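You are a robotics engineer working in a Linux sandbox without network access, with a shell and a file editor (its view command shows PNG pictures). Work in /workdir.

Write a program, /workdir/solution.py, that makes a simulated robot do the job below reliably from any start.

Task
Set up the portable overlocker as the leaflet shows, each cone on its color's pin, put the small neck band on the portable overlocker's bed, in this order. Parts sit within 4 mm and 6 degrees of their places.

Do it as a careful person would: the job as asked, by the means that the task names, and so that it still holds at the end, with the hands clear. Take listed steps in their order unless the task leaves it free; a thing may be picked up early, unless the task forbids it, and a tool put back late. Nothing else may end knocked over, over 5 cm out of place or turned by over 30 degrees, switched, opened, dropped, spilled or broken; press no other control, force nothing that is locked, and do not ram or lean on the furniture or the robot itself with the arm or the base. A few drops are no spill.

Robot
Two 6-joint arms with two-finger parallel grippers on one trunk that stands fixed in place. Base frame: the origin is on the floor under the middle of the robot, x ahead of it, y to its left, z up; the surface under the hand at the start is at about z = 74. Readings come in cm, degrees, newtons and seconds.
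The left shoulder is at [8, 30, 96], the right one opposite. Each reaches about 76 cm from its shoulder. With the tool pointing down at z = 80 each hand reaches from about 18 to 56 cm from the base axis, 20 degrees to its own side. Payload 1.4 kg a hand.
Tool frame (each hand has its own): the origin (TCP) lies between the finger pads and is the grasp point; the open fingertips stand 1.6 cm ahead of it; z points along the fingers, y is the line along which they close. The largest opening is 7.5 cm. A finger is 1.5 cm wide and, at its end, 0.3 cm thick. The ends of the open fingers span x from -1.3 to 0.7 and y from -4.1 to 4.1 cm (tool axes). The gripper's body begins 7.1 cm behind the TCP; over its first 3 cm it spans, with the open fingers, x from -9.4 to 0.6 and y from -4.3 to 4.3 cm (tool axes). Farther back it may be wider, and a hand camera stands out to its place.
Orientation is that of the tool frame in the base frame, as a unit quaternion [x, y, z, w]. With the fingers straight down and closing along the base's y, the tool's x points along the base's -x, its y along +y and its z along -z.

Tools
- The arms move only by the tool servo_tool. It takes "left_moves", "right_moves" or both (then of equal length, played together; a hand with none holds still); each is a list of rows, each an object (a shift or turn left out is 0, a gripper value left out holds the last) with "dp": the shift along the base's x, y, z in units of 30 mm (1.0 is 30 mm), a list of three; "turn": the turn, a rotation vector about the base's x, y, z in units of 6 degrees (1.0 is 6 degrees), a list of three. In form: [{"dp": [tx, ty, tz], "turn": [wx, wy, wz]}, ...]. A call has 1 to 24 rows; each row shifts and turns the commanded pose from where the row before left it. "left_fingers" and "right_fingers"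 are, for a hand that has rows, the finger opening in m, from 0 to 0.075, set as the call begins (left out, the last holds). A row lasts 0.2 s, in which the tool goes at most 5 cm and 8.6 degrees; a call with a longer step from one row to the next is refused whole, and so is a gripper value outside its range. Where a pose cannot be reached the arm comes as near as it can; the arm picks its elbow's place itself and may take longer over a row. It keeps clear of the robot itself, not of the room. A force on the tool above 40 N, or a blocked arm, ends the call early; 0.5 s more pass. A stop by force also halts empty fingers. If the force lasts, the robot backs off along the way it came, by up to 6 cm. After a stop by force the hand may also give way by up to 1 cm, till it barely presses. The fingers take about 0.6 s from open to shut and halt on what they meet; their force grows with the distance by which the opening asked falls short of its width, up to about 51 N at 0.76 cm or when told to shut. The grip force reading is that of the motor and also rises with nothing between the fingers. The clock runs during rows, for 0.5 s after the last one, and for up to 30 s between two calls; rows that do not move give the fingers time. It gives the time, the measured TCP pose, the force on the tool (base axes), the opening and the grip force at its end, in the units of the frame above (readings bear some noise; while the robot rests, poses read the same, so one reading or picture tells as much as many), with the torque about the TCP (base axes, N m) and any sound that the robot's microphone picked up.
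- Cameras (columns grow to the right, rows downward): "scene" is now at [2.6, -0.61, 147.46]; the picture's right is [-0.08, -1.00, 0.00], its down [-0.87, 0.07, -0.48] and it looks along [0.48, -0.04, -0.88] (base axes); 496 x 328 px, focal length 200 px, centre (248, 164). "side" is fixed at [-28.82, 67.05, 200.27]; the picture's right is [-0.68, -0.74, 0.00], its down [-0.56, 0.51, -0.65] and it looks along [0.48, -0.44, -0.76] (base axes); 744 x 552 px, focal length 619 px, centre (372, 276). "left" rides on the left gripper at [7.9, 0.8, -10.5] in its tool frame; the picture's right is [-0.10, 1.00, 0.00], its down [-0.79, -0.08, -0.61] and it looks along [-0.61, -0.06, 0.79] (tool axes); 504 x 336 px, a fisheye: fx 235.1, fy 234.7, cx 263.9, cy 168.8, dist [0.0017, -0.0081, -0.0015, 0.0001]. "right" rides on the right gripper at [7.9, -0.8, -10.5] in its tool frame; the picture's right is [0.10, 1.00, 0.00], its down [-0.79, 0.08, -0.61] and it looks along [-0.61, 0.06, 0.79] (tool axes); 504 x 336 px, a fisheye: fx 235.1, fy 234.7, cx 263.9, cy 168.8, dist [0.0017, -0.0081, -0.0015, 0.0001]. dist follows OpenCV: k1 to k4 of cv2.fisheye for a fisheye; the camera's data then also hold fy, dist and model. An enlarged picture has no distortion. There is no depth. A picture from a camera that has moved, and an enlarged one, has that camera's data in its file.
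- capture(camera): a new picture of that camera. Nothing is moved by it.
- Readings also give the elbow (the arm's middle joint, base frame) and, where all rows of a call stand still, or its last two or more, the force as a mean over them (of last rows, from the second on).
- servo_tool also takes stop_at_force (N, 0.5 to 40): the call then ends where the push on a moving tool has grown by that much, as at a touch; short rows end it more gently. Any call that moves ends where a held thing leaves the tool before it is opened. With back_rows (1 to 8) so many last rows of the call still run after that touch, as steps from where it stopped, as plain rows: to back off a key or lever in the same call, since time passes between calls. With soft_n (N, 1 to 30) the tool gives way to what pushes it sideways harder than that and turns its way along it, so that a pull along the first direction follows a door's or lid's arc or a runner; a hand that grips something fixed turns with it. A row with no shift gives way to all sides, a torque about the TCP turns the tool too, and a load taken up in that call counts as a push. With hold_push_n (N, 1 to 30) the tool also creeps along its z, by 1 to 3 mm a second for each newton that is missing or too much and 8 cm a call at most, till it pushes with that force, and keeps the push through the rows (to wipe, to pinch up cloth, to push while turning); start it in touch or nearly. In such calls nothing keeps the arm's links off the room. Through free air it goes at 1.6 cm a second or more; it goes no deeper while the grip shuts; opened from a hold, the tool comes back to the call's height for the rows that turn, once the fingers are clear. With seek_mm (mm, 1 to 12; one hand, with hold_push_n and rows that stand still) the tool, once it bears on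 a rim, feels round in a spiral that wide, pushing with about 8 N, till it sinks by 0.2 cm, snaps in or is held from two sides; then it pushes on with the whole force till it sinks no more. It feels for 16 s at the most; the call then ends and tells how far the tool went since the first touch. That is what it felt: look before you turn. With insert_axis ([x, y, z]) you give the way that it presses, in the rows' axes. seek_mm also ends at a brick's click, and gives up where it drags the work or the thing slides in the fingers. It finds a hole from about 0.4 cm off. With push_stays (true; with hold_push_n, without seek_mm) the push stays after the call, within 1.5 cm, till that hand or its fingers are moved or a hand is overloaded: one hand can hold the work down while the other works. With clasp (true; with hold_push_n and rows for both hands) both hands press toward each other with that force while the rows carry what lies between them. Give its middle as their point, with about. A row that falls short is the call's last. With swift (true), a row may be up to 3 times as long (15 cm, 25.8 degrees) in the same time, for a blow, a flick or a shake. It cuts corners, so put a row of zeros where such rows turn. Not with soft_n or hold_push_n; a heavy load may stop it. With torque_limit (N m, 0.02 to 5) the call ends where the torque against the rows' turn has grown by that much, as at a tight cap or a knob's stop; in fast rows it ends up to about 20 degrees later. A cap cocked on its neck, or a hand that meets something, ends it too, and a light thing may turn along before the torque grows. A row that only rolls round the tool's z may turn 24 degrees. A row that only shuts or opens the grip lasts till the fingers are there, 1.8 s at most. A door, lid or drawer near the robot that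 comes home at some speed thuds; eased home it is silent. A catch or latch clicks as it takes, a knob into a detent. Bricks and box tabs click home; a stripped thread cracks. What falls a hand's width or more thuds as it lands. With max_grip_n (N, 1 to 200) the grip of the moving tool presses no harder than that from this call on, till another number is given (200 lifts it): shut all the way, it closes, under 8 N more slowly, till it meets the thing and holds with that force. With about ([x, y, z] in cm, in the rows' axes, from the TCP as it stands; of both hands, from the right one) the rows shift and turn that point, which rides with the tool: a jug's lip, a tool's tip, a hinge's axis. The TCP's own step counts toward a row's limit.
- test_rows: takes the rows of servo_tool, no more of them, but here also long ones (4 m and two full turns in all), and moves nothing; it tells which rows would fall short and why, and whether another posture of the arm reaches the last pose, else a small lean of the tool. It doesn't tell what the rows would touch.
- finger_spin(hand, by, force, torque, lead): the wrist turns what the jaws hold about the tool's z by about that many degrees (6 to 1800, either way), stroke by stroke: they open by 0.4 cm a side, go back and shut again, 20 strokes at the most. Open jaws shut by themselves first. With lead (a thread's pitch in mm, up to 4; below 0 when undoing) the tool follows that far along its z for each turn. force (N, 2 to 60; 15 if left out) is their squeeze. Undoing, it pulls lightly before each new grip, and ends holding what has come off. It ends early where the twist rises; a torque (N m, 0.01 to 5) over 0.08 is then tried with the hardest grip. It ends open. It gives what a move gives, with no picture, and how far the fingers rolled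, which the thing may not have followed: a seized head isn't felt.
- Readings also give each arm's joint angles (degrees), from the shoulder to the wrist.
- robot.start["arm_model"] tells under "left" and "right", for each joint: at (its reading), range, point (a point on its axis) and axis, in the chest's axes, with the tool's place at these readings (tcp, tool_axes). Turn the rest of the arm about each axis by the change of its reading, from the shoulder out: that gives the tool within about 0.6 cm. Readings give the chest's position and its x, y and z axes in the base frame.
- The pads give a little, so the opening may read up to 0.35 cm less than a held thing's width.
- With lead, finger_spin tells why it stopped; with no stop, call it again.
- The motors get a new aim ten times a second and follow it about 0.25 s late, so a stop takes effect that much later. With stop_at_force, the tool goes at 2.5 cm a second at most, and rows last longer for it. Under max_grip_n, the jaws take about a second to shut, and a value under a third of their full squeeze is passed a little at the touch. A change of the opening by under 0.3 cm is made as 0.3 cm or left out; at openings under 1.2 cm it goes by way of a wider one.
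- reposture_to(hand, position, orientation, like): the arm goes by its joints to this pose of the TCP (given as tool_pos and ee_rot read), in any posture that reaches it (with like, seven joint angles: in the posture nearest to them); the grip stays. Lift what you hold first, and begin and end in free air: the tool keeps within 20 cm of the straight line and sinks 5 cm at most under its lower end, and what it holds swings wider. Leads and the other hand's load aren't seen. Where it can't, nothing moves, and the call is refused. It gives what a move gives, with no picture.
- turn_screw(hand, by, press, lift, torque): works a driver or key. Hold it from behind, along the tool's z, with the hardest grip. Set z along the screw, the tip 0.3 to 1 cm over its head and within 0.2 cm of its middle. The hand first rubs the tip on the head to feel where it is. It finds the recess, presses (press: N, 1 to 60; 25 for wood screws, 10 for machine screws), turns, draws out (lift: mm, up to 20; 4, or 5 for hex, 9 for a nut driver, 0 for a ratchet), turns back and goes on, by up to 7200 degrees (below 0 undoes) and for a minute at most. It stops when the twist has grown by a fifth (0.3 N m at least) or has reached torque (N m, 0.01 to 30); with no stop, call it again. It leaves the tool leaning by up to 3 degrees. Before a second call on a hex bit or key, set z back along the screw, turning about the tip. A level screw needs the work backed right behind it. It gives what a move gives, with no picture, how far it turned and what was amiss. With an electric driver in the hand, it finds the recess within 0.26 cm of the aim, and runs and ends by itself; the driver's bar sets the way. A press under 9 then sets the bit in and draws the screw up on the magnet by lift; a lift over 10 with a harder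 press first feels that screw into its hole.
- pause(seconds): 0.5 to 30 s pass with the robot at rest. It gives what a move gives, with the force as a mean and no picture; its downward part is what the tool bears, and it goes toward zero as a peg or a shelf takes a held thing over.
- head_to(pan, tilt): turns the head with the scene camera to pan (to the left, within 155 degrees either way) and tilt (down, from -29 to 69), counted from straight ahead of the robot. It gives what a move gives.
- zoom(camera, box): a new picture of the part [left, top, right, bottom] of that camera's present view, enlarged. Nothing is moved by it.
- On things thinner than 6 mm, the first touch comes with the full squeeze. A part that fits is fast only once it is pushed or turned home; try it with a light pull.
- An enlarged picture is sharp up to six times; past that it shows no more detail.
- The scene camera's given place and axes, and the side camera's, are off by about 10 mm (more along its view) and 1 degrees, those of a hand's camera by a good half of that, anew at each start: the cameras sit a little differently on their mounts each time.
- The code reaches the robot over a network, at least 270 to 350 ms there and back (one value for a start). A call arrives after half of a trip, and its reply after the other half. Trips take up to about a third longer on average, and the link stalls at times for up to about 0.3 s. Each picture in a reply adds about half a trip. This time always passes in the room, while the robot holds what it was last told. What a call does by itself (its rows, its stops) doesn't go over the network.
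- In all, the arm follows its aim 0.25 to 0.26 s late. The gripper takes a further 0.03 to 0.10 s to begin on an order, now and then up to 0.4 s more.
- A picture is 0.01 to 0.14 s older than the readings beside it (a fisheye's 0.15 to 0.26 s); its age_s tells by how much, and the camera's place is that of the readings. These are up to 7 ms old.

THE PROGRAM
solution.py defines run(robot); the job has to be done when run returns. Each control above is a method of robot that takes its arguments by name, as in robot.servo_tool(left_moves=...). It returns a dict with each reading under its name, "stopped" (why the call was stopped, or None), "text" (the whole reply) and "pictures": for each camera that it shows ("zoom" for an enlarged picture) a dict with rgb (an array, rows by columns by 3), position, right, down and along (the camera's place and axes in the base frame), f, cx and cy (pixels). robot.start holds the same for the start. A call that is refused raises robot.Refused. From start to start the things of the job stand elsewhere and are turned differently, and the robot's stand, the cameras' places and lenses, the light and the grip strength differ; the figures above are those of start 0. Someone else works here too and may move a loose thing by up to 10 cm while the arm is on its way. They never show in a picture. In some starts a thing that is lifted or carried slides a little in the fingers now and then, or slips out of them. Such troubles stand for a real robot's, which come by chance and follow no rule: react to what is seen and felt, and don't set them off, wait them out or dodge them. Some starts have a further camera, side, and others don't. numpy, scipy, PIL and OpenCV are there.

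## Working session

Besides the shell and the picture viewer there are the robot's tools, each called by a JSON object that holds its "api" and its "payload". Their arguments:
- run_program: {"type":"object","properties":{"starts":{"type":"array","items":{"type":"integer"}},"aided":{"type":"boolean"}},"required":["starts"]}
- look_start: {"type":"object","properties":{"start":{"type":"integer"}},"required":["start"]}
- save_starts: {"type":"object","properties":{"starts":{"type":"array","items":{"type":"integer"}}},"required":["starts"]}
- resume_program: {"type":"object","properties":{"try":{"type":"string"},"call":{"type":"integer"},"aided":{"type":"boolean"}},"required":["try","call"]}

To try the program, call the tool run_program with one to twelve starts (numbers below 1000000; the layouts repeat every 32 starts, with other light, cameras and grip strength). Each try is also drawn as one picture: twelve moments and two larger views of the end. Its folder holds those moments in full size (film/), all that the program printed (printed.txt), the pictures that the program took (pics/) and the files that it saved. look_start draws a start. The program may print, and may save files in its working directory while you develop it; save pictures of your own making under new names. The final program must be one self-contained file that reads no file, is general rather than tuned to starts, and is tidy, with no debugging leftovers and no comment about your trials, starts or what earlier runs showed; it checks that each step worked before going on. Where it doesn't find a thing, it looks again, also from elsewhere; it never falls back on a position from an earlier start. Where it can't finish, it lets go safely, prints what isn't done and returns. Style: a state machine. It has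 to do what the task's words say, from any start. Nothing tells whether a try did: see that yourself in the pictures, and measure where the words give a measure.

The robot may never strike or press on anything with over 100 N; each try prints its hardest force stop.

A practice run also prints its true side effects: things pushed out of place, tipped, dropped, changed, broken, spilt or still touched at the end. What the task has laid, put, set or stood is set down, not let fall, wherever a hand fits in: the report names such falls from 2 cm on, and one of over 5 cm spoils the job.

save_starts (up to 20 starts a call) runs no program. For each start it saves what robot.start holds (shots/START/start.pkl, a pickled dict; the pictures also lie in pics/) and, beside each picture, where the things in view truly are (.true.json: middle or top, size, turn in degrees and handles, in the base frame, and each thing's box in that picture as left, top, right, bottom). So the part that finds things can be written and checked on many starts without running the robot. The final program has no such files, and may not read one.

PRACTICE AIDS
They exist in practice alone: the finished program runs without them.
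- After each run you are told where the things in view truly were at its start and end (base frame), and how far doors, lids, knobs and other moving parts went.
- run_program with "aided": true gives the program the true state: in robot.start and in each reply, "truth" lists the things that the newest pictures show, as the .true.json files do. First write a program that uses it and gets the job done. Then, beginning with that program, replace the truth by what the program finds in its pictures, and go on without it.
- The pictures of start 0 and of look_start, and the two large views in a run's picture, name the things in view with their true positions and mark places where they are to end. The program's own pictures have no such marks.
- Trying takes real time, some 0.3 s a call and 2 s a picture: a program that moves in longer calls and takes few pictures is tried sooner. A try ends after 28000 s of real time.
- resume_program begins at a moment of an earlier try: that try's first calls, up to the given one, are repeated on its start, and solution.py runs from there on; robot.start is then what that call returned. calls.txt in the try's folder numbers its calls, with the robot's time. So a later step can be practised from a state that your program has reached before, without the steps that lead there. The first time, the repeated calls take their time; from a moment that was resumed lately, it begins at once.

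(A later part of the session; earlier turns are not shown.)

{"api": "run_program", "payload": {"starts": [0], "aided": true}}

```text
start 0: the program ran to its end; ended at 72 s after 41 calls; force stops 0; side effects: none; picture: runs/014_start0/film.png
truly, at the start (base frame, cm): cone holder middle [27.5, 32.8, 76.5], turned 90.0 degrees; thread cone middle [51.5, 24.0, 80.4], turned 90.0 degrees; cone holder middle [27.5, 24.2, 76.5], turned 90.0 degrees; thread cone middle [42.5, 33.0, 80.4], turned 90.0 degrees; cone holder middle [25.2, 41.8, 75.7], turned 60.0 degrees; thread cone middle [56.0, 32.2, 80.4], turned -167.0 degrees; cone holder middle [34.5, 24.2, 76.5], turned 90.0 degrees; thread cone middle [42.5, 24.0, 80.4], turned 90.0 degrees; thread tree middle [52.1, -41.1, 89.0], turned 4.0 degrees; bed extension middle [51.0, -26.2, 78.4], turned -86.0 degrees; trim catcher middle [51.6, -34.4, 76.8], turned 4.0 degrees; small neck band middle [31.5, -29.3, 74.2], its own corners [[28.0, -37.2, 74.1], [34.6, -37.3, 74.1], [34.9, -37.2, 74.2], [28.3, -37.2, 74.3]], 55% lying open; portable overlocker's bed top [31.7, -3.3, 83.5], turned 0.0 degrees; cone board middle [40.0, 28.5, 75.1], turned -90.0 degrees; fittings board middle [51.5, -33.4, 76.0], turned -86.0 degrees; grey cardigan middle [54.5, 50.9, 76.8], its own corners (two of the hem, then the upper outer ends) [[55.3, 58.3, 74.3], [61.5, 43.0, 74.3], [54.4, 45.4, 74.5], [48.8, 51.1, 74.2]], the middle of its top edge [60.3, 53.6, 74.2], 16% lying open
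truly, at the end (base frame, cm): cone holder middle [27.5, 32.8, 76.5], turned 90.0 degrees; thread cone middle [51.5, 24.0, 80.4], turned 90.0 degrees; cone holder middle [27.5, 24.2, 76.5], turned 90.0 degrees; thread cone middle [42.5, 33.0, 80.4], turned 90.0 degrees; cone holder middle [25.2, 41.8, 75.7], turned 60.0 degrees; thread cone middle [56.0, 32.2, 80.4], turned -167.0 degrees; cone holder middle [34.5, 24.2, 76.5], turned 90.0 degrees; thread cone middle [42.5, 24.0, 80.4], turned 90.0 degrees; thread tree middle [52.1, -41.1, 89.0], turned 4.0 degrees; bed extension middle [51.0, -26.2, 78.4], turned -86.0 degrees; trim catcher middle [51.6, -34.4, 76.8], turned 4.0 degrees; small neck band middle [31.5, -29.3, 74.2], its own corners [[28.0, -37.2, 74.1], [34.6, -37.3, 74.1], [34.9, -37.2, 74.2], [28.3, -37.2, 74.3]], 55% lying open; portable overlocker's bed top [31.7, -3.3, 83.5], turned 0.0 degrees; portable overlocker middle [43.5, -0.5, 86.7], turned 0.0 degrees
setback: no free way for the right arm
setback: no free way for the right arm
setback: no free way for the right arm
setback: no free way for the right arm
setback: no free way for the right arm
setback: no free way for the right arm
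setback: no free way for the right arm
setback: no free way for the right arm
setback: no free way for the right arm
not done: bed extension, trim catcher, cone holder, cone holder, cone holder, cone holder, blue cone, green cone, red cone, yellow cone, thread tree, neck band
real 39s, cpu 8s, 41 calls
```

```bash
cd /workdir && ls src dev && wc -l src/* && cat runs/014_start0/log.txt | head -80 && cat runs/014_start0/printed.txt | head -30
```

```text
dev:
aid.py
arm1.py
arm2.py
ba1.py
ba2.py
build.py
dbg.py
feas.py
feas2.py
fing1.py
grip0.py
kin0.py
lib.py
mach0.py
mont.py
pfit.py
pick0.py
sv.py
view0.py
x1.py
x2.py
x3.py
x4.py
x5.py
x6.py
x7.py

src:
a_math.py
b_shapes.py
c_vision.py
d_models.py
e_arm.py
f_parts.py
g_plan.py
h_survey.py
i_robot.py
j_bench.py
k_skills.py
l_job.py
    99 src/a_math.py
   287 src/b_shapes.py
   259 src/c_vision.py
    76 src/d_models.py
   157 src/e_arm.py
    97 src/f_parts.py
   288 src/g_plan.py
   162 src/h_survey.py
   185 src/i_robot.py
   245 src/j_bench.py
   142 src/k_skills.py
   180 src/l_job.py
  2177 total
[0|0|0] == START bed extension
[16|19|18] survey M [41.54 12.67 74.  ] 0.1 lost [] heaps 3
[16|19|18] == CALIBRATE bed extension
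[19|35|23] mount right q0.95 [ 0.23 -0.47 -0.84 -0.03  0.25  0.15] [212.62 203.64 190.  ]
[19|35|24] learn right q0.83 n329 [-1.21 -0.24  0.41  1.22 -3.9   3.92]
[21|39|26] mount right q0.99 [ 0.23 -0.47 -0.84 -0.04  0.27  0.16] [227.41 217.99 203.  ]
[21|39|26] learn right q0.83 n457 [-0.12 -0.18 -0.12 -0.13  0.01  0.22]
[23|43|28] mount right q0.96 [ 0.23 -0.45 -0.82 -0.    0.21  0.2 ] [222.63 213.29 199.  ]
[23|43|28] learn right q0.75 n376 [-0.22  0.1  -0.06 -0.02  0.33  0.14]
[25|47|30] learn right q0.82 n450 [-0.11  0.09 -0.   -0.03 -0.18  0.19]
[25|47|30] !! SETBACK no free way for the right arm
[25|47|30] == RECOVER bed extension
[27|51|32] !! SETBACK no free way for the right arm
[27|51|32] == RECOVER bed extension
[29|54|33] !! SETBACK no free way for the right arm
[29|54|33] == RECOVER bed extension
[31|57|34] !! SETBACK no free way for the right arm
[31|57|34] == RECOVER bed extension
[33|60|35] !! SETBACK no free way for the right arm
[33|60|35] == RECOVER bed extension
[35|63|36] !! SETBACK no free way for the right arm
[35|63|36] == RECOVER bed extension
[37|66|37] !! SETBACK no free way for the right arm
[37|66|37] == RECOVER bed extension
[39|69|38] !! SETBACK no free way for the right arm
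[39|69|38] == RECOVER bed extension
[41|72|39] !! SETBACK no free way for the right arm
[41|72|39] == GIVE_UP bed extension
setback: no free way for the right arm
setback: no free way for the right arm
setback: no free way for the right arm
setback: no free way for the right arm
setback: no free way for the right arm
setback: no free way for the right arm
setback: no free way for the right arm
setback: no free way for the right arm
setback: no free way for the right arm
not done: bed extension, trim catcher, cone holder, cone holder, cone holder, cone holder, blue cone, green cone, red cone, yellow cone, thread tree, neck band
real 39s, cpu 8s, 41 calls
```

```bash
cd /workdir && cat src/a_math.py src/b_shapes.py src/c_vision.py
```

```text
from copy import copy
from enum import Enum
from functools import lru_cache
from itertools import product

import cv2
import numpy as np
from scipy.spatial import ConvexHull
from scipy.spatial.distance import cdist
from scipy.spatial.transform import Rotation

X, Y, Z = np.eye(3)


# --------------------------------------------------------------------------- poses (cm, degrees)

def unit(v):
    v = np.asarray(v, float)
    return v / np.maximum(np.linalg.norm(v, axis=-1, keepdims=True), 1e-9)


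def norm(v):
    return float(np.linalg.norm(v))


def wrap(angle, period=360.0):
    return (angle + period / 2) % period - period / 2


def spin(vector):
    """Rotation matrix of a rotation vector in degrees."""
    return cv2.Rodrigues(np.radians(np.asarray(vector, float)))[0]


def spins(vectors):
    return Rotation.from_rotvec(vectors, degrees=True).as_matrix()


def spin_of(matrix):
    return np.degrees(Rotation.from_matrix(matrix).as_rotvec())


def spin_onto(a, b):
    """The shortest rotation that takes direction a to direction b."""
    a, b = unit(a), unit(b)
    axis = np.cross(a, b)
    return spin(unit(axis) * np.degrees(np.arctan2(norm(axis), a @ b)))


def angle_between(a, b):
    return float(np.degrees(np.arccos(np.clip(unit(a) @ unit(b), -1, 1))))


def heading(v):
    return float(np.degrees(np.arctan2(v[1], v[0])))


class Pose:
    """A rigid transform: p is its origin, the columns of R are its axes."""

    def __init__(self, p=(0, 0, 0), R=None):
        self.p = np.array(p, float)
        self.R = np.eye(3) if R is None else np.array(R, float)

    def __matmul__(self, other):
        return Pose(self.p + self.R @ other.p, self.R @ other.R)

    def __call__(self, points):
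        return np.asarray(points, float) @ self.R.T + self.p

    def local(self, points):
        return (np.asarray(points, float) - self.p) @ self.R

    def inv(self):
        return Pose(-self.R.T @ self.p, self.R.T)

    def shifted(self, by):
        return Pose(self.p + by, self.R)

    def moved(self, twist, pivot=None):
        """Shifted by twist[:3] and turned by twist[3:] about the pivot, both in outer axes."""
        pivot = self.p if pivot is None else pivot
        turn = spin(twist[3:])
        return Pose(pivot + turn @ (self.p - pivot) + twist[:3], turn @ self.R)

    def twist_to(self, other):
        return np.r_[other.p - self.p, spin_of(other.R @ self.R.T)]

    @property
    def yaw(self):
        return heading(self.R[:, 0])

    @property
    def tilt(self):
        return angle_between(self.R[:, 2], Z)


def upright(p, yaw=0.0):
    return Pose(p, spin(Z * yaw))


# --------------------------------------------------------------------------- shapes

class Shape:
    """A solid with a distance function and the outline that it shows to an eye.

    An outline has one row per sample: point, tangent, outward normal and weight.
    The solid fills the convex hulls of its pieces and lies between the corners low and high.
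    """

    def __init__(self, colour, weight, solid=True):
        self.colour, self.weight, self.solid = colour, weight, solid

    def crossed(self, points, rays, enter, leave):
        """Which rays pass through the solid between these depths."""
        depth = enter[:, None] + (leave - enter)[:, None] * midpoints(12)
        probes = points[:, None] + depth[..., None] * rays[:, None]
        return self.distance(probes.reshape(-1, 3)).reshape(len(points), -1).min(1) < -0.03


def outline_rows(points, tangents, normals, weights):
    rows = np.empty((len(points), 10))
    rows[:, 0:3], rows[:, 3:6], rows[:, 6:9], rows[:, 9] = points, tangents, normals, weights
    return rows


def midpoints(count):
    return (np.arange(count) + 0.5) / count


class Box(Shape):
    """A box with rounded edges; its inner edges count with the weight crease."""

    def __init__(self, xs, ys, zs, radius=0.0, colour=None, weight=1.0, crease=0.0, foot=0.3, step=0.7):
        super().__init__(colour, weight)
        self.low, self.high = np.sort(np.array([xs, ys, zs], float), axis=1).T
        self.centre, self.radius, self.crease = (self.low + self.high) / 2, radius, crease
        self.core = np.maximum((self.high - self.low) / 2 - radius, 0)
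        rows = []
        for a, b, c in ((0, 1, 2), (1, 2, 0), (2, 0, 1)):
            for sb, sc in ((1, 1), (1, -1), (-1, 1), (-1, -1)):
                along, u, v = np.eye(3)[a], sb * np.eye(3)[b], sc * np.eye(3)[c]
                count = max(int(round(2 * self.core[a] / step)), 1)
                spine = self.centre + (u + v) * self.core + np.outer(2 * midpoints(count) - 1, along * self.core)
                share = foot if (u + v)[2] < 0 else 1.0
                rows.append(np.c_[spine, np.tile(np.r_[along, u, v, share], (count, 1))])
        self.edges = np.vstack(rows)
        self.pieces = [np.array(list(product(*zip(self.low, self.high))))]

    def distance(self, points):
        d = np.abs(points - self.centre) - self.core
        out = np.maximum(d, 0)
        inner = np.minimum(np.maximum(np.maximum(d[:, 0], d[:, 1]), d[:, 2]), 0)
        return np.sqrt(np.einsum('ij,ij->i', out, out)) + inner - self.radius

    def outline(self, eye):
        spine, along, u, v, share = np.split(self.edges, [3, 6, 9, 12], axis=1)
        a, b = ((eye - spine) * u).sum(1), ((eye - spine) * v).sum(1)
        front_a, front_b = a > self.radius, b > self.radius
        graze = np.arccos(np.clip(self.radius / np.maximum(np.hypot(a, b), 1e-6), 0, 1))
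        angle = np.arctan2(b, a) + np.where(front_a, graze, -graze)
        angle = np.where(front_a != front_b, angle, np.pi / 4)
        normals = np.cos(angle)[:, None] * u + np.sin(angle)[:, None] * v
        weights = np.where(front_a != front_b, 1.0, np.where(front_a, -self.crease, 0.0))
        return outline_rows(spine + self.radius * normals, along, normals, weights * share[:, 0] * self.weight)


def rounded_rim(core, radius, step):
    """Points round a rounded rectangle, and the outward direction at each."""
    angle = 2 * np.pi * midpoints(4 * max(int(round(np.pi / 2 * radius / step)), 1 if core.any() else 3))
    radial = np.c_[np.cos(angle), np.sin(angle), 0 * angle]
    centres = np.sign(radial) * core
    for out, along in ((X, Y), (-X, Y), (Y, X), (-Y, X)):
        count = int(round(2 * core @ along / step))
        centres = np.vstack([centres, out * core + np.outer(2 * midpoints(count) - 1, along * core)])
        radial = np.vstack([radial, np.tile(out, (count, 1))])
    return centres + radius * radial, radial


class Lathe(Shape):
    """An upright body of revolution; profile is (radius, height) from the foot up.

    With a core, the axis is a rectangle of these half sizes, which makes a prism with rounded corners.
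    """

    def __init__(self, x, y, profile, colour=None, weight=1.0, crease=0.0, foot=1.0, step=0.5, core=(0, 0)):
        super().__init__(colour, weight)
        self.axis, self.crease, self.foot, self.step = np.array([x, y, 0.0]), crease, foot, step
        self.profile, self.core = np.array(profile, float), np.r_[core, 0.0]
        slope = np.diff(self.profile, axis=0)
        self.normals = np.vstack([[0, -1], unit(slope[:, ::-1] * [1, -1]), [0, 1]])
        self.rims = [rounded_rim(self.core, r, step) for r, _ in self.profile]
        reach = self.core + self.profile[:, 0].max() * (X + Y)
        self.low, self.high = self.axis - reach + self.profile[0, 1] * Z, self.axis + reach + self.profile[-1, 1] * Z
        self.pieces = [np.vstack([self.axis + points + z * Z for (points, _), z in zip(self.rims, self.profile[:, 1])])]

    def distance(self, points):
        (x, y, _), z = np.maximum(np.abs(points - self.axis) - self.core, 0).T, points[:, 2]
        side = np.hypot(x, y) - np.interp(z, self.profile[:, 1], self.profile[:, 0])
        ends = np.maximum(self.low[2] - z, z - self.high[2])
        return np.hypot(np.maximum(side, 0), np.maximum(ends, 0)) + np.minimum(np.maximum(side, ends), 0)

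    def flanks(self, eye, corner):
        """The lines along which the eye's rays graze the surface round one corner of the core."""
        eye = eye - corner
        for start, end, (nr, nz) in zip(self.profile, self.profile[1:], self.normals[1:]):
            if nr < 0.3:
                continue
            r, z = (start + np.outer(midpoints(max(int(round(norm(end - start) / self.step)), 1)), end - start)).T
            cosine = (nr * r[0] + nz * (z[0] - eye[2])) / (nr * max(np.hypot(eye[0], eye[1]), 1e-6))
            for sign in (1, -1):
                angle = np.arctan2(eye[1], eye[0]) + sign * np.arccos(np.clip(cosine, -1, 1))
                radial = np.array([np.cos(angle), np.sin(angle), 0])
                yield outline_rows(corner + np.outer(r, radial) + np.outer(z, Z), nr * Z - nz * radial,
                                   nr * radial + nz * Z, float(abs(cosine) < 1 and min(radial * corner) >= 0))

    def outline(self, eye):
        eye = eye - self.axis
        rows = []
        for k, (points, radial) in enumerate(self.rims):
            points = points + self.profile[k, 1] * Z
            below, above = (n[0] * radial + n[1] * Z for n in self.normals[k:k + 2])
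            sees_below, sees_above = ((eye - points) * below).sum(1) > 0, ((eye - points) * above).sum(1) > 0
            bend = np.linalg.det(self.normals[k:k + 2])
            weights = np.where(sees_below != sees_above, float(bend > 0), -self.crease * sees_below * (bend > 0.7))
            rows.append(outline_rows(points, radial[:, [1, 0, 2]] * [-1, 1, 0], unit(below + above),
                                     weights * (self.foot if k == 0 else 1.0)))
        for corner in sorted({(x * self.core[0], y * self.core[1], 0) for x in (1, -1) for y in (1, -1)}):
            rows += self.flanks(eye, np.array(corner))
        rows = np.vstack(rows)
        rows[:, :3] += self.axis
        rows[:, 9] *= self.weight
        return rows


class Patch(Shape):
    """A level painted area or opening, seen from the side that facing tells; corners run anticlockwise."""

    def __init__(self, corners, z, colour, weight=1.0, step=0.6, facing=1):
        super().__init__(colour, weight, solid=False)
        corners = np.c_[np.array(corners, float), np.full(len(corners), z)]
        rows = []
        for a, b in zip(corners, np.roll(corners, -1, axis=0)):
            points = a + np.outer(midpoints(max(int(round(norm(b - a) / step)), 1)), b - a)
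            rows.append(outline_rows(points, unit(b - a), np.cross(unit(b - a), Z), weight))
        self.rows, self.z, self.facing = np.vstack(rows), z, facing

    def outline(self, eye):
        rows = self.rows.copy()
        rows[:, 9] *= self.facing * unit(eye - rows[:, :3])[:, 2] > 0.12
        return rows


def disc(x, y, z, radius, colour, weight=1.0, count=32, facing=1):
    angle = 2 * np.pi * midpoints(count)
    reach = radius / np.cos(np.pi / count)
    return Patch(np.c_[x + reach * np.cos(angle), y + reach * np.sin(angle)], z, colour, weight, 99, facing)


def rectangle(xs, ys, z, colour, weight=1.0, step=0.6, inset=0.0):
    patch = Patch([(xs[0], ys[0]), (xs[1], ys[0]), (xs[1], ys[1]), (xs[0], ys[1])], z, colour, weight, step)
    room = np.minimum(patch.rows[:, :2] - [xs[0], ys[0]], [xs[1], ys[1]] - patch.rows[:, :2]).max(1)
    patch.rows = patch.rows[room >= inset]
    return patch


class Mouth(Shape):
    """The inner edge of a rim, which is brighter than the hollow that opens toward facing."""

    def __init__(self, x, y, z, core, radius, weight=1.0, step=0.5, facing=1):
        super().__init__('lit', weight, solid=False)
        points, radial = rounded_rim(np.r_[core, 0.0], radius, step)
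        self.rows = outline_rows(points + [x, y, z], np.cross(Z, radial), -radial, weight)
        self.facing = facing

    def outline(self, eye):
        rows = self.rows.copy()
        rows[:, 9] *= self.facing * unit(eye - rows[:, :3])[:, 2] > 0.4
        return rows


class Wire(Shape):
    """A line of outline whose outer side is known."""

    def __init__(self, corners, outward, colour, weight=1.0, step=0.25):
        super().__init__(colour, weight, solid=False)
        corners = np.array(corners, float)
        self.rows = np.vstack([
            outline_rows(a + np.outer(midpoints(max(int(round(norm(b - a) / step)), 1)), b - a), unit(b - a), outward, weight)
            for a, b in zip(corners, corners[1:])])

    def outline(self, eye):
        return self.rows.copy()


class Hull(Shape):
    """The convex hull of some corners, grown by a margin."""

    def __init__(self, corners, margin=0.0):
        super().__init__(None, 0.0)
        corners = np.array(corners, float)
        self.planes = np.unique(ConvexHull(corners).equations.round(5), axis=0) - [0, 0, 0, margin]
        self.low, self.high, self.pieces = corners.min(0) - margin, corners.max(0) + margin, [corners]

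    def distance(self, points):
        return (points @ self.planes[:, :3].T + self.planes[:, 3]).max(1)

    def crossed(self, points, rays, enter, leave):
        height, rate = points @ self.planes[:, :3].T + self.planes[:, 3], rays @ self.planes[:, :3].T
        depth = -height / np.where(np.abs(rate) < 1e-9, 1e-9, rate)
        first, last = np.where(rate < 0, depth, -np.inf).max(1), np.where(rate < 0, np.inf, depth).min(1)
        return np.maximum(first, enter) < np.minimum(last, leave) - 0.03


class Balls(Shape):
    def __init__(self, centres, radii):
        super().__init__(None, 0.0)
        self.centres, self.radii = centres, radii
        self.low, self.high = (centres - radii[:, None]).min(0), (centres + radii[:, None]).max(0)
        self.pieces = centres[:, None] + 1.05 * radii[:, None, None] * unit(list(product((-1, 0, 1), repeat=3)))

    def distance(self, points):
        return (cdist(points, self.centres) - self.radii).min(1)

    def crossed(self, points, rays, enter, leave):
        apart = self.centres - points[:, None]
        depth = np.clip(np.einsum('nmk,nk->nm', apart, rays), enter[:, None], leave[:, None])
        return (np.linalg.norm(apart - depth[..., None] * rays[:, None], axis=2) < self.radii).any(1)


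def near_box(points, low, high, reach):
    """Indices of the points that lie within their reach of the box."""
    gap = np.maximum(low - points, points - high)
    return np.flatnonzero(np.maximum(np.maximum(gap[:, 0], gap[:, 1]), gap[:, 2]) < reach)


class Body:
    """Shapes that move together."""

    def __init__(self, shapes, pose=None):
        self.shapes, self.pose = shapes, pose or Pose()
        self.solids = [s for s in shapes if s.solid]

    def at(self, pose):
        return Body(self.shapes, pose)

    def bounds(self):
        return np.min([s.low for s in self.solids], 0), np.max([s.high for s in self.solids], 0)

    def limit(self, points, distances):
        """Lowers each of the distances to that of its point from the body."""
        local = self.pose.local(points)
        close = near_box(local, *self.bounds(), distances)
        if len(close):
< truncated lines 355-359 >
...st[chosen] = np.minimum(best[chosen], shape.distance(local[chosen]))
            distances[close] = best

    def hides(self, points, eye):
        """Which of the points lie behind the body or in it, seen from the eye."""
        points, eye = self.pose.local(points), self.pose.local(eye)
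        lengths = np.linalg.norm(eye - points, axis=1)
        rays = (eye - points) / lengths[:, None]
        inverse = 1 / np.where(np.abs(rays) < 1e-9, 1e-9, rays)
        hidden = np.zeros(len(points), bool)
        for shape in self.solids:
            a, b = (shape.low - points) * inverse, (shape.high - points) * inverse
            enter, leave = np.maximum(np.minimum(a, b).max(1), 0), np.minimum(np.maximum(a, b).min(1), lengths)
            test = np.flatnonzero((enter < leave) & ~hidden)
            if len(test):
                hidden[test] = shape.crossed(points[test], rays[test], enter[test], leave[test])
        return hidden

    def outline(self, eye):
        """Outline rows in the outer frame, and the colour within each."""
        local = self.pose.local(eye)
        drawn = [s for s in self.shapes if s.weight]
        parts = [s.outline(local) for s in drawn]
        colours = np.repeat([COLOUR_NAMES.index(s.colour) for s in drawn], [len(p) for p in parts])
        rows = np.vstack(parts)
        rows[:, :9] = (rows[:, :9].reshape(-1, 3) @ self.pose.R.T).reshape(-1, 9)
        rows[:, :3] += self.pose.p
        return rows, colours


# --------------------------------------------------------------------------- pictures

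CONE_COLOURS = ('blue', 'green', 'red', 'yellow')
COLOUR_NAMES = CONE_COLOURS + ('teal', 'white', 'grey', 'dark', 'metal', 'lit')
HUES = {  # hue, its half range and the least saturation
    'blue': (218, 18, 0.36), 'green': (137, 20, 0.28), 'red': (356, 12, 0.36), 'yellow': (50, 11, 0.52),
    'teal': (178, 19, 0.22), 'wood': (37, 18, 0.15)}


def ramp(value, zero, one):
    return np.clip((value - zero) / (one - zero), 0, 1)


CLIPPED = 248


def white_in(rgb):
    """The colour of well-lit white in a picture that shows some."""
    pixels = np.asarray(rgb)[::2, ::2].reshape(-1, 3) + 1.0
    least = pixels.min(1)
    low, high = np.percentile(least, [95, 99])
    white = np.median(pixels[(least >= low) & (least <= high)], 0)
    for _ in range(3):
        shade = pixels / white
        plain = pixels[(np.ptp(shade, axis=1) < 0.13 * shade.max(1)) & (shade.min(1) > 0.6) & (pixels.max(1) < CLIPPED)]
        if len(plain) > 100:
            cast = np.median(plain / plain.mean(1, keepdims=True), 0)
            white = cast * white.min() / cast.min()
    return white


def round_kernel(radius):
    return cv2.getStructuringElement(cv2.MORPH_ELLIPSE, (2 * radius + 1,) * 2)


class Picture:
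    """A camera picture with its place in the room and its white-balanced colour classes."""

    def __init__(self, data, white=None):
        self.rgb = np.asarray(data['rgb'])
        self.f = np.array([data['f'], data.get('fy', data['f'])], float)
        self.c = np.array([data['cx'], data['cy']], float) - 0.5
        self.dist = data.get('dist')
        u, _, v = np.linalg.svd(np.array([data['right'], data['down'], data['along']], float).T)
        self.given = self.pose = Pose(data['position'], u @ v)
        self.image = cv2.GaussianBlur(self.rgb.astype(np.float32), (0, 0), 0.6)
        self.free = np.ones(self.rgb.shape[:2], np.uint8)
        self.free[:2], self.free[-2:], self.free[:, :2], self.free[:, -2:] = 0, 0, 0, 0
        if self.dist is not None:
            rows, columns = np.indices(self.free.shape)
            self.free[np.hypot(columns - self.c[0], rows - self.c[1]) > 1.06 * self.f[0]] = 0
        self.white = np.asarray(white_in(self.rgb) if white is None else white, np.float32)
        self.hue, self.saturation, self.value = cv2.split(cv2.cvtColor((self.image + 2) / self.white, cv2.COLOR_RGB2HSV))
        self.blockers, self.classes = [], {}

    def colour(self, name, blur=0.0):
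        """How much each pixel looks like the colour, from 0 to 1."""
        if (name, blur) not in self.classes:
            if blur:
                share = cv2.GaussianBlur(self.colour(name), (0, 0), blur)
            elif name in HUES:
                hue, spread, least = HUES[name]
                share = (ramp(np.abs(wrap(self.hue - hue)), spread + 4, spread - 4)
                         * ramp(self.saturation, least - 0.07, least + 0.07) * ramp(self.value, 0.1, 0.2))
            elif name == 'white':
                share = ramp(self.saturation, 0.32, 0.2) * ramp(self.value, 0.36, 0.6) * (1 - self.colour('wood'))
            elif name == 'grey':
                cold = ramp(np.abs(wrap(self.hue - 215)), 70, 40)
                bright = ramp(self.value - 0.2 * cold * ramp(self.saturation, 0.02, 0.08), 0.75, 0.9)
                share = (ramp(self.saturation - 0.1 * cold, 0.28, 0.16) * ramp(self.value, 0.08, 0.22)
                         * (1 - 0.6 * bright) * (1 - self.colour('wood')))
            elif name == 'dark':
                share = ramp(self.value, 0.5, 0.28) * ramp(self.saturation * self.value, 0.2, 0.1)
            elif name == 'lit':
                share = ramp(self.value / cv2.GaussianBlur(self.value, (0, 0), 3), 0.98, 1.07)
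            else:
                share = np.full_like(self.hue, 0.5)
            self.classes[name, blur] = share.astype(np.float32)
        return self.classes[name, blur]

    def bend(self, angle):
        k, square = self.dist, angle * angle
        return 1 + square * (k[0] + square * (k[1] + square * (k[2] + square * k[3])))

    def project(self, points):
        local = self.pose.local(points)
        if self.dist is None:
            return local[..., :2] / np.maximum(local[..., 2:], 0.05) * self.f + self.c
        radius = np.maximum(np.hypot(local[..., 0], local[..., 1]), 1e-9)
        angle = np.minimum(np.arctan2(radius, local[..., 2]), 1.6)
        return local[..., :2] * (angle * self.bend(angle) / radius)[..., None] * self.f + self.c

    def rays(self, pixels):
        flat = (np.asarray(pixels, float) - self.c) / self.f
        if self.dist is None:
            return unit(np.concatenate([flat, np.ones_like(flat[..., :1])], -1)) @ self.pose.R.T
        angle = radius = np.maximum(np.linalg.norm(flat, axis=-1, keepdims=True), 1e-9)
        for _ in range(4):
            angle = radius / self.bend(angle)
        return np.concatenate([flat / radius * np.sin(angle), np.cos(angle)], -1) @ self.pose.R.T

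    def on_level(self, pixels, z):
        """Where the pixels' rays meet the level plane at height z."""
        rays = self.rays(pixels)
        return self.pose.p + rays * ((z - self.pose.p[2]) / np.minimum(rays[..., 2:], -1e-3))

    @staticmethod
    def sample(image, pixels):
        pixels = np.clip(pixels, -9, 9999).astype(np.float32)
        flat = pixels.reshape(-1, 1, 2) if pixels.ndim != 3 else pixels
        return cv2.remap(image, flat, None, cv2.INTER_LINEAR).reshape(pixels.shape[:-1] + image.shape[2:])

    def shows(self, pixels):
        return self.sample(self.free, pixels) > 0 if len(pixels) else np.zeros(0, bool)

    def silhouette(self, body, margin=0):
        """A mask of the pixels that the body covers."""
        mask = np.zeros_like(self.free)
        for piece in (piece for shape in body.solids for piece in shape.pieces):
            points = body.pose(piece)
            points = points[self.pose.local(points)[:, 2] > 0.5]
            if len(points) > 2:
                hull = cv2.convexHull((8 * np.clip(self.project(points), -4000, 4000)).round().astype(np.int32))
                cv2.fillConvexPoly(mask, hull, 1, shift=3)
        return cv2.dilate(mask, round_kernel(margin)) > 0


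# --------------------------------------------------------------------------- fitting models to pictures

class Edges:
    """The outline samples of a body that a picture should show."""

    def __init__(self, picture, body, others, pivot):
        eye = picture.pose.p
        rows, colours = body.outline(eye)
        keep = np.flatnonzero(rows[:, 9])
        keep = keep[picture.shows(picture.project(rows[keep, :3]))]
        for blocker in [body, *others, *picture.blockers]:
            if len(keep):
                keep = keep[~blocker.hides(rows[keep, :3] + 0.04 * rows[keep, 6:9], eye)]
        self.picture, self.index, self.colours = picture, keep, colours[keep]
        self.points, self.weights, self.crease = rows[keep, :3], np.abs(rows[keep, 9]), rows[keep, 9] < 0
        self.pixels = picture.project(self.points)
        slopes = np.stack([picture.project(self.points + 0.01 * a) - self.pixels for a in np.eye(3)], -1) / 0.01
        along = unit(np.einsum('nij,nj->ni', slopes, rows[keep, 3:6]))
        across = along[:, ::-1] * [1, -1]
        self.normals = across * np.where(np.einsum('ni,nij,nj->n', across, slopes, rows[keep, 6:9]) < 0, -1, 1)[:, None]
        turns = np.radians(np.cross((self.points - pivot)[:, None], slopes))
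        self.motion = np.concatenate([slopes, turns], -1)
        self.motion_across = np.einsum('ni,nij->nj', self.normals, self.motion)

    def __len__(self):
        return len(self.index)

    def shares(self, pixels, blur=0.0, chosen=None):
        """How much each sample's pixels look like the colour that should lie within it."""
        colours = self.colours if chosen is None else self.colours[chosen]
        result = np.zeros(pixels.shape[:2], np.float32)
        for k in np.unique(colours):
            result[colours == k] = Picture.sample(self.picture.colour(COLOUR_NAMES[k], blur), pixels[colours == k])
        return result

    def contrast(self, twists, width):
        """For each twist of the body: how well its colour lies within the outline and not outside."""
        chosen = np.flatnonzero(~self.crease)
        chosen = chosen[::len(chosen) // 350 + 1]
        if not len(chosen):
            return np.zeros(len(twists))
        pixels = self.pixels[chosen, None] + (self.motion[chosen] @ twists.T).transpose(0, 2, 1)
        step, blur = width * self.normals[chosen, None], round(0.6 * width)
        difference = self.shares(pixels - step, blur, chosen) - self.shares(pixels + step, blur, chosen)
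        return self.weights[chosen] @ (difference * self.picture.shows(pixels)) * len(self) / len(chosen)

    def measure(self, reach):
        """Each sample's offset to the best edge within reach pixels, and how clear that edge is."""
        offsets = np.arange(-reach - 2.5, reach + 2.6, 0.5)
        pixels = self.pixels[:, None] + offsets[None, :, None] * self.normals[:, None]
        along = (self.normals[:, ::-1] * [1, -1])[:, None]
        profile = sum(Picture.sample(self.picture.image, pixels + k * along) for k in (-0.8, 0, 0.8)) / 3
        slope = np.linalg.norm(profile[:, 6:-4] - profile[:, 4:-6], axis=2) / self.picture.white.mean()
        before, after = np.roll(slope, 1, axis=1), np.roll(slope, -1, axis=1)
        share = self.shares(pixels)
        fitting = (0.12 + 0.88 * share[:, 1:-9]) * (1 - 0.7 * share[:, 9:-1] * share[:, 1:-9])
        fitting[self.crease] = 0.6
        clear = ((slope > before) & (slope >= after)) * ramp(slope, 0.015, 0.13) * fitting
        clear[:, [0, -1]] = 0
        offsets = offsets[5:-5]
        rows, best = np.arange(len(self)), (clear * np.exp(-0.7 * (offsets / reach) ** 2)).argmax(1)
        a, b, c = before[rows, best], slope[rows, best], after[rows, best]
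        return offsets[best] + np.clip(0.25 * (a - c) / np.minimum(a - 2 * b + c, -1e-9), -0.3, 0.3), clear[rows, best]


class Fit:
    """A body's fitted pose, the information that the pictures gave on it, and how much outline agreed."""

    def __init__(self, pose, information, agreed, expected):
        self.pose, self.information, self.agreed = pose, information, agreed
        self.quality = agreed / max(expected, 1.0)


def spread(shift, turn):
    """Covariance of a twist from its standard deviations (one number or three each)."""
    return np.diag(np.r_[np.broadcast_to(shift, 3), np.broadcast_to(turn, 3)] ** 2)


def turned(covariance, R):
    """A twist covariance that is given in the axes R, in outer axes."""
    both = np.kron(np.eye(2), R)
    return both @ covariance @ both.T


def search_pose(body, pictures, covariance, others, pivot):
    """Annealed random search for the twist under which the body's colours fill its outline."""
    generator, root = np.random.default_rng(0), np.linalg.cholesky(covariance)
    best, pose = np.zeros(6), body.pose
    for scale in (1.4, 0.8, 0.45, 0.25, 0.14, 0.08):
        here = pivot + (root @ best)[:3]
        views = [v for v in (Edges(p, body.at(pose), others, here) for p in pictures) if len(v)]
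        if not views:
            break
        steps = np.vstack([np.zeros(6), scale * generator.standard_normal((700, 6))])
        blurs = [scale * np.median(np.linalg.norm(v.motion_across @ root, axis=1)) for v in views]
        scores = sum(v.contrast(steps @ root.T, np.clip(0.45 * b, 1.5, 7)) for v, b in zip(views, blurs))
        scores = scores - 0.004 * sum(v.weights.sum() for v in views) * ((best + steps) ** 2).sum(1)
        best = best + steps[np.argsort(-scores)[:4]].mean(0)
        pose = body.pose.moved(root @ best, pivot)
        if max(blurs) < 1.5:
            break
    return pose


def fit_pose(body, pictures, covariance, others=(), pivot=None, search=True):
    """Fits the body's outline to the pictures; its present pose and the covariance are the prior."""
    pivot = body.pose.p if pivot is None else pivot
    anchor, prior = body.pose.local(pivot), np.linalg.inv(covariance)
    pose = search_pose(body, pictures, covariance, others, pivot) if search else body.pose
    information, agreed, expected = np.zeros((6, 6)), 0.0, 0.0
    for reach in (6, 4, 3, 2):
        here = pose(anchor)
        views = [v for v in (Edges(p, body.at(pose), others, here) for p in pictures) if len(v)]
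        if not views:
            return Fit(body.pose, np.zeros((6, 6)), 0.0, 0.0)
        offsets, clear = (np.concatenate(x) for x in zip(*(v.measure(reach) for v in views)))
        motion, weights = np.vstack([v.motion_across for v in views]), np.concatenate([v.weights for v in views])
        away = np.r_[here - pivot, spin_of(pose.R @ body.pose.R.T)]
        step = np.zeros(6)
        for tolerance in np.linspace(0.6, 0.3, 4) * reach:
            trust = weights * clear / (1 + ((offsets - motion @ step) / tolerance) ** 2) ** 2
            information = (motion.T * trust) @ motion / EDGE_NOISE ** 2
            step = np.linalg.solve(information + prior, (motion.T * trust) @ offsets / EDGE_NOISE ** 2 - prior @ away)
        pose = pose.moved(step, here)
        near = np.abs(offsets - motion @ step) < 1.3
        agreed, expected = float(weights @ (near * ramp(clear, 0.1, 0.3))), float(weights.sum())
    return Fit(pose, information, agreed, expected)


EDGE_NOISE = 1.0  # pixels; more than one sample's scatter, since neighbours err together
```

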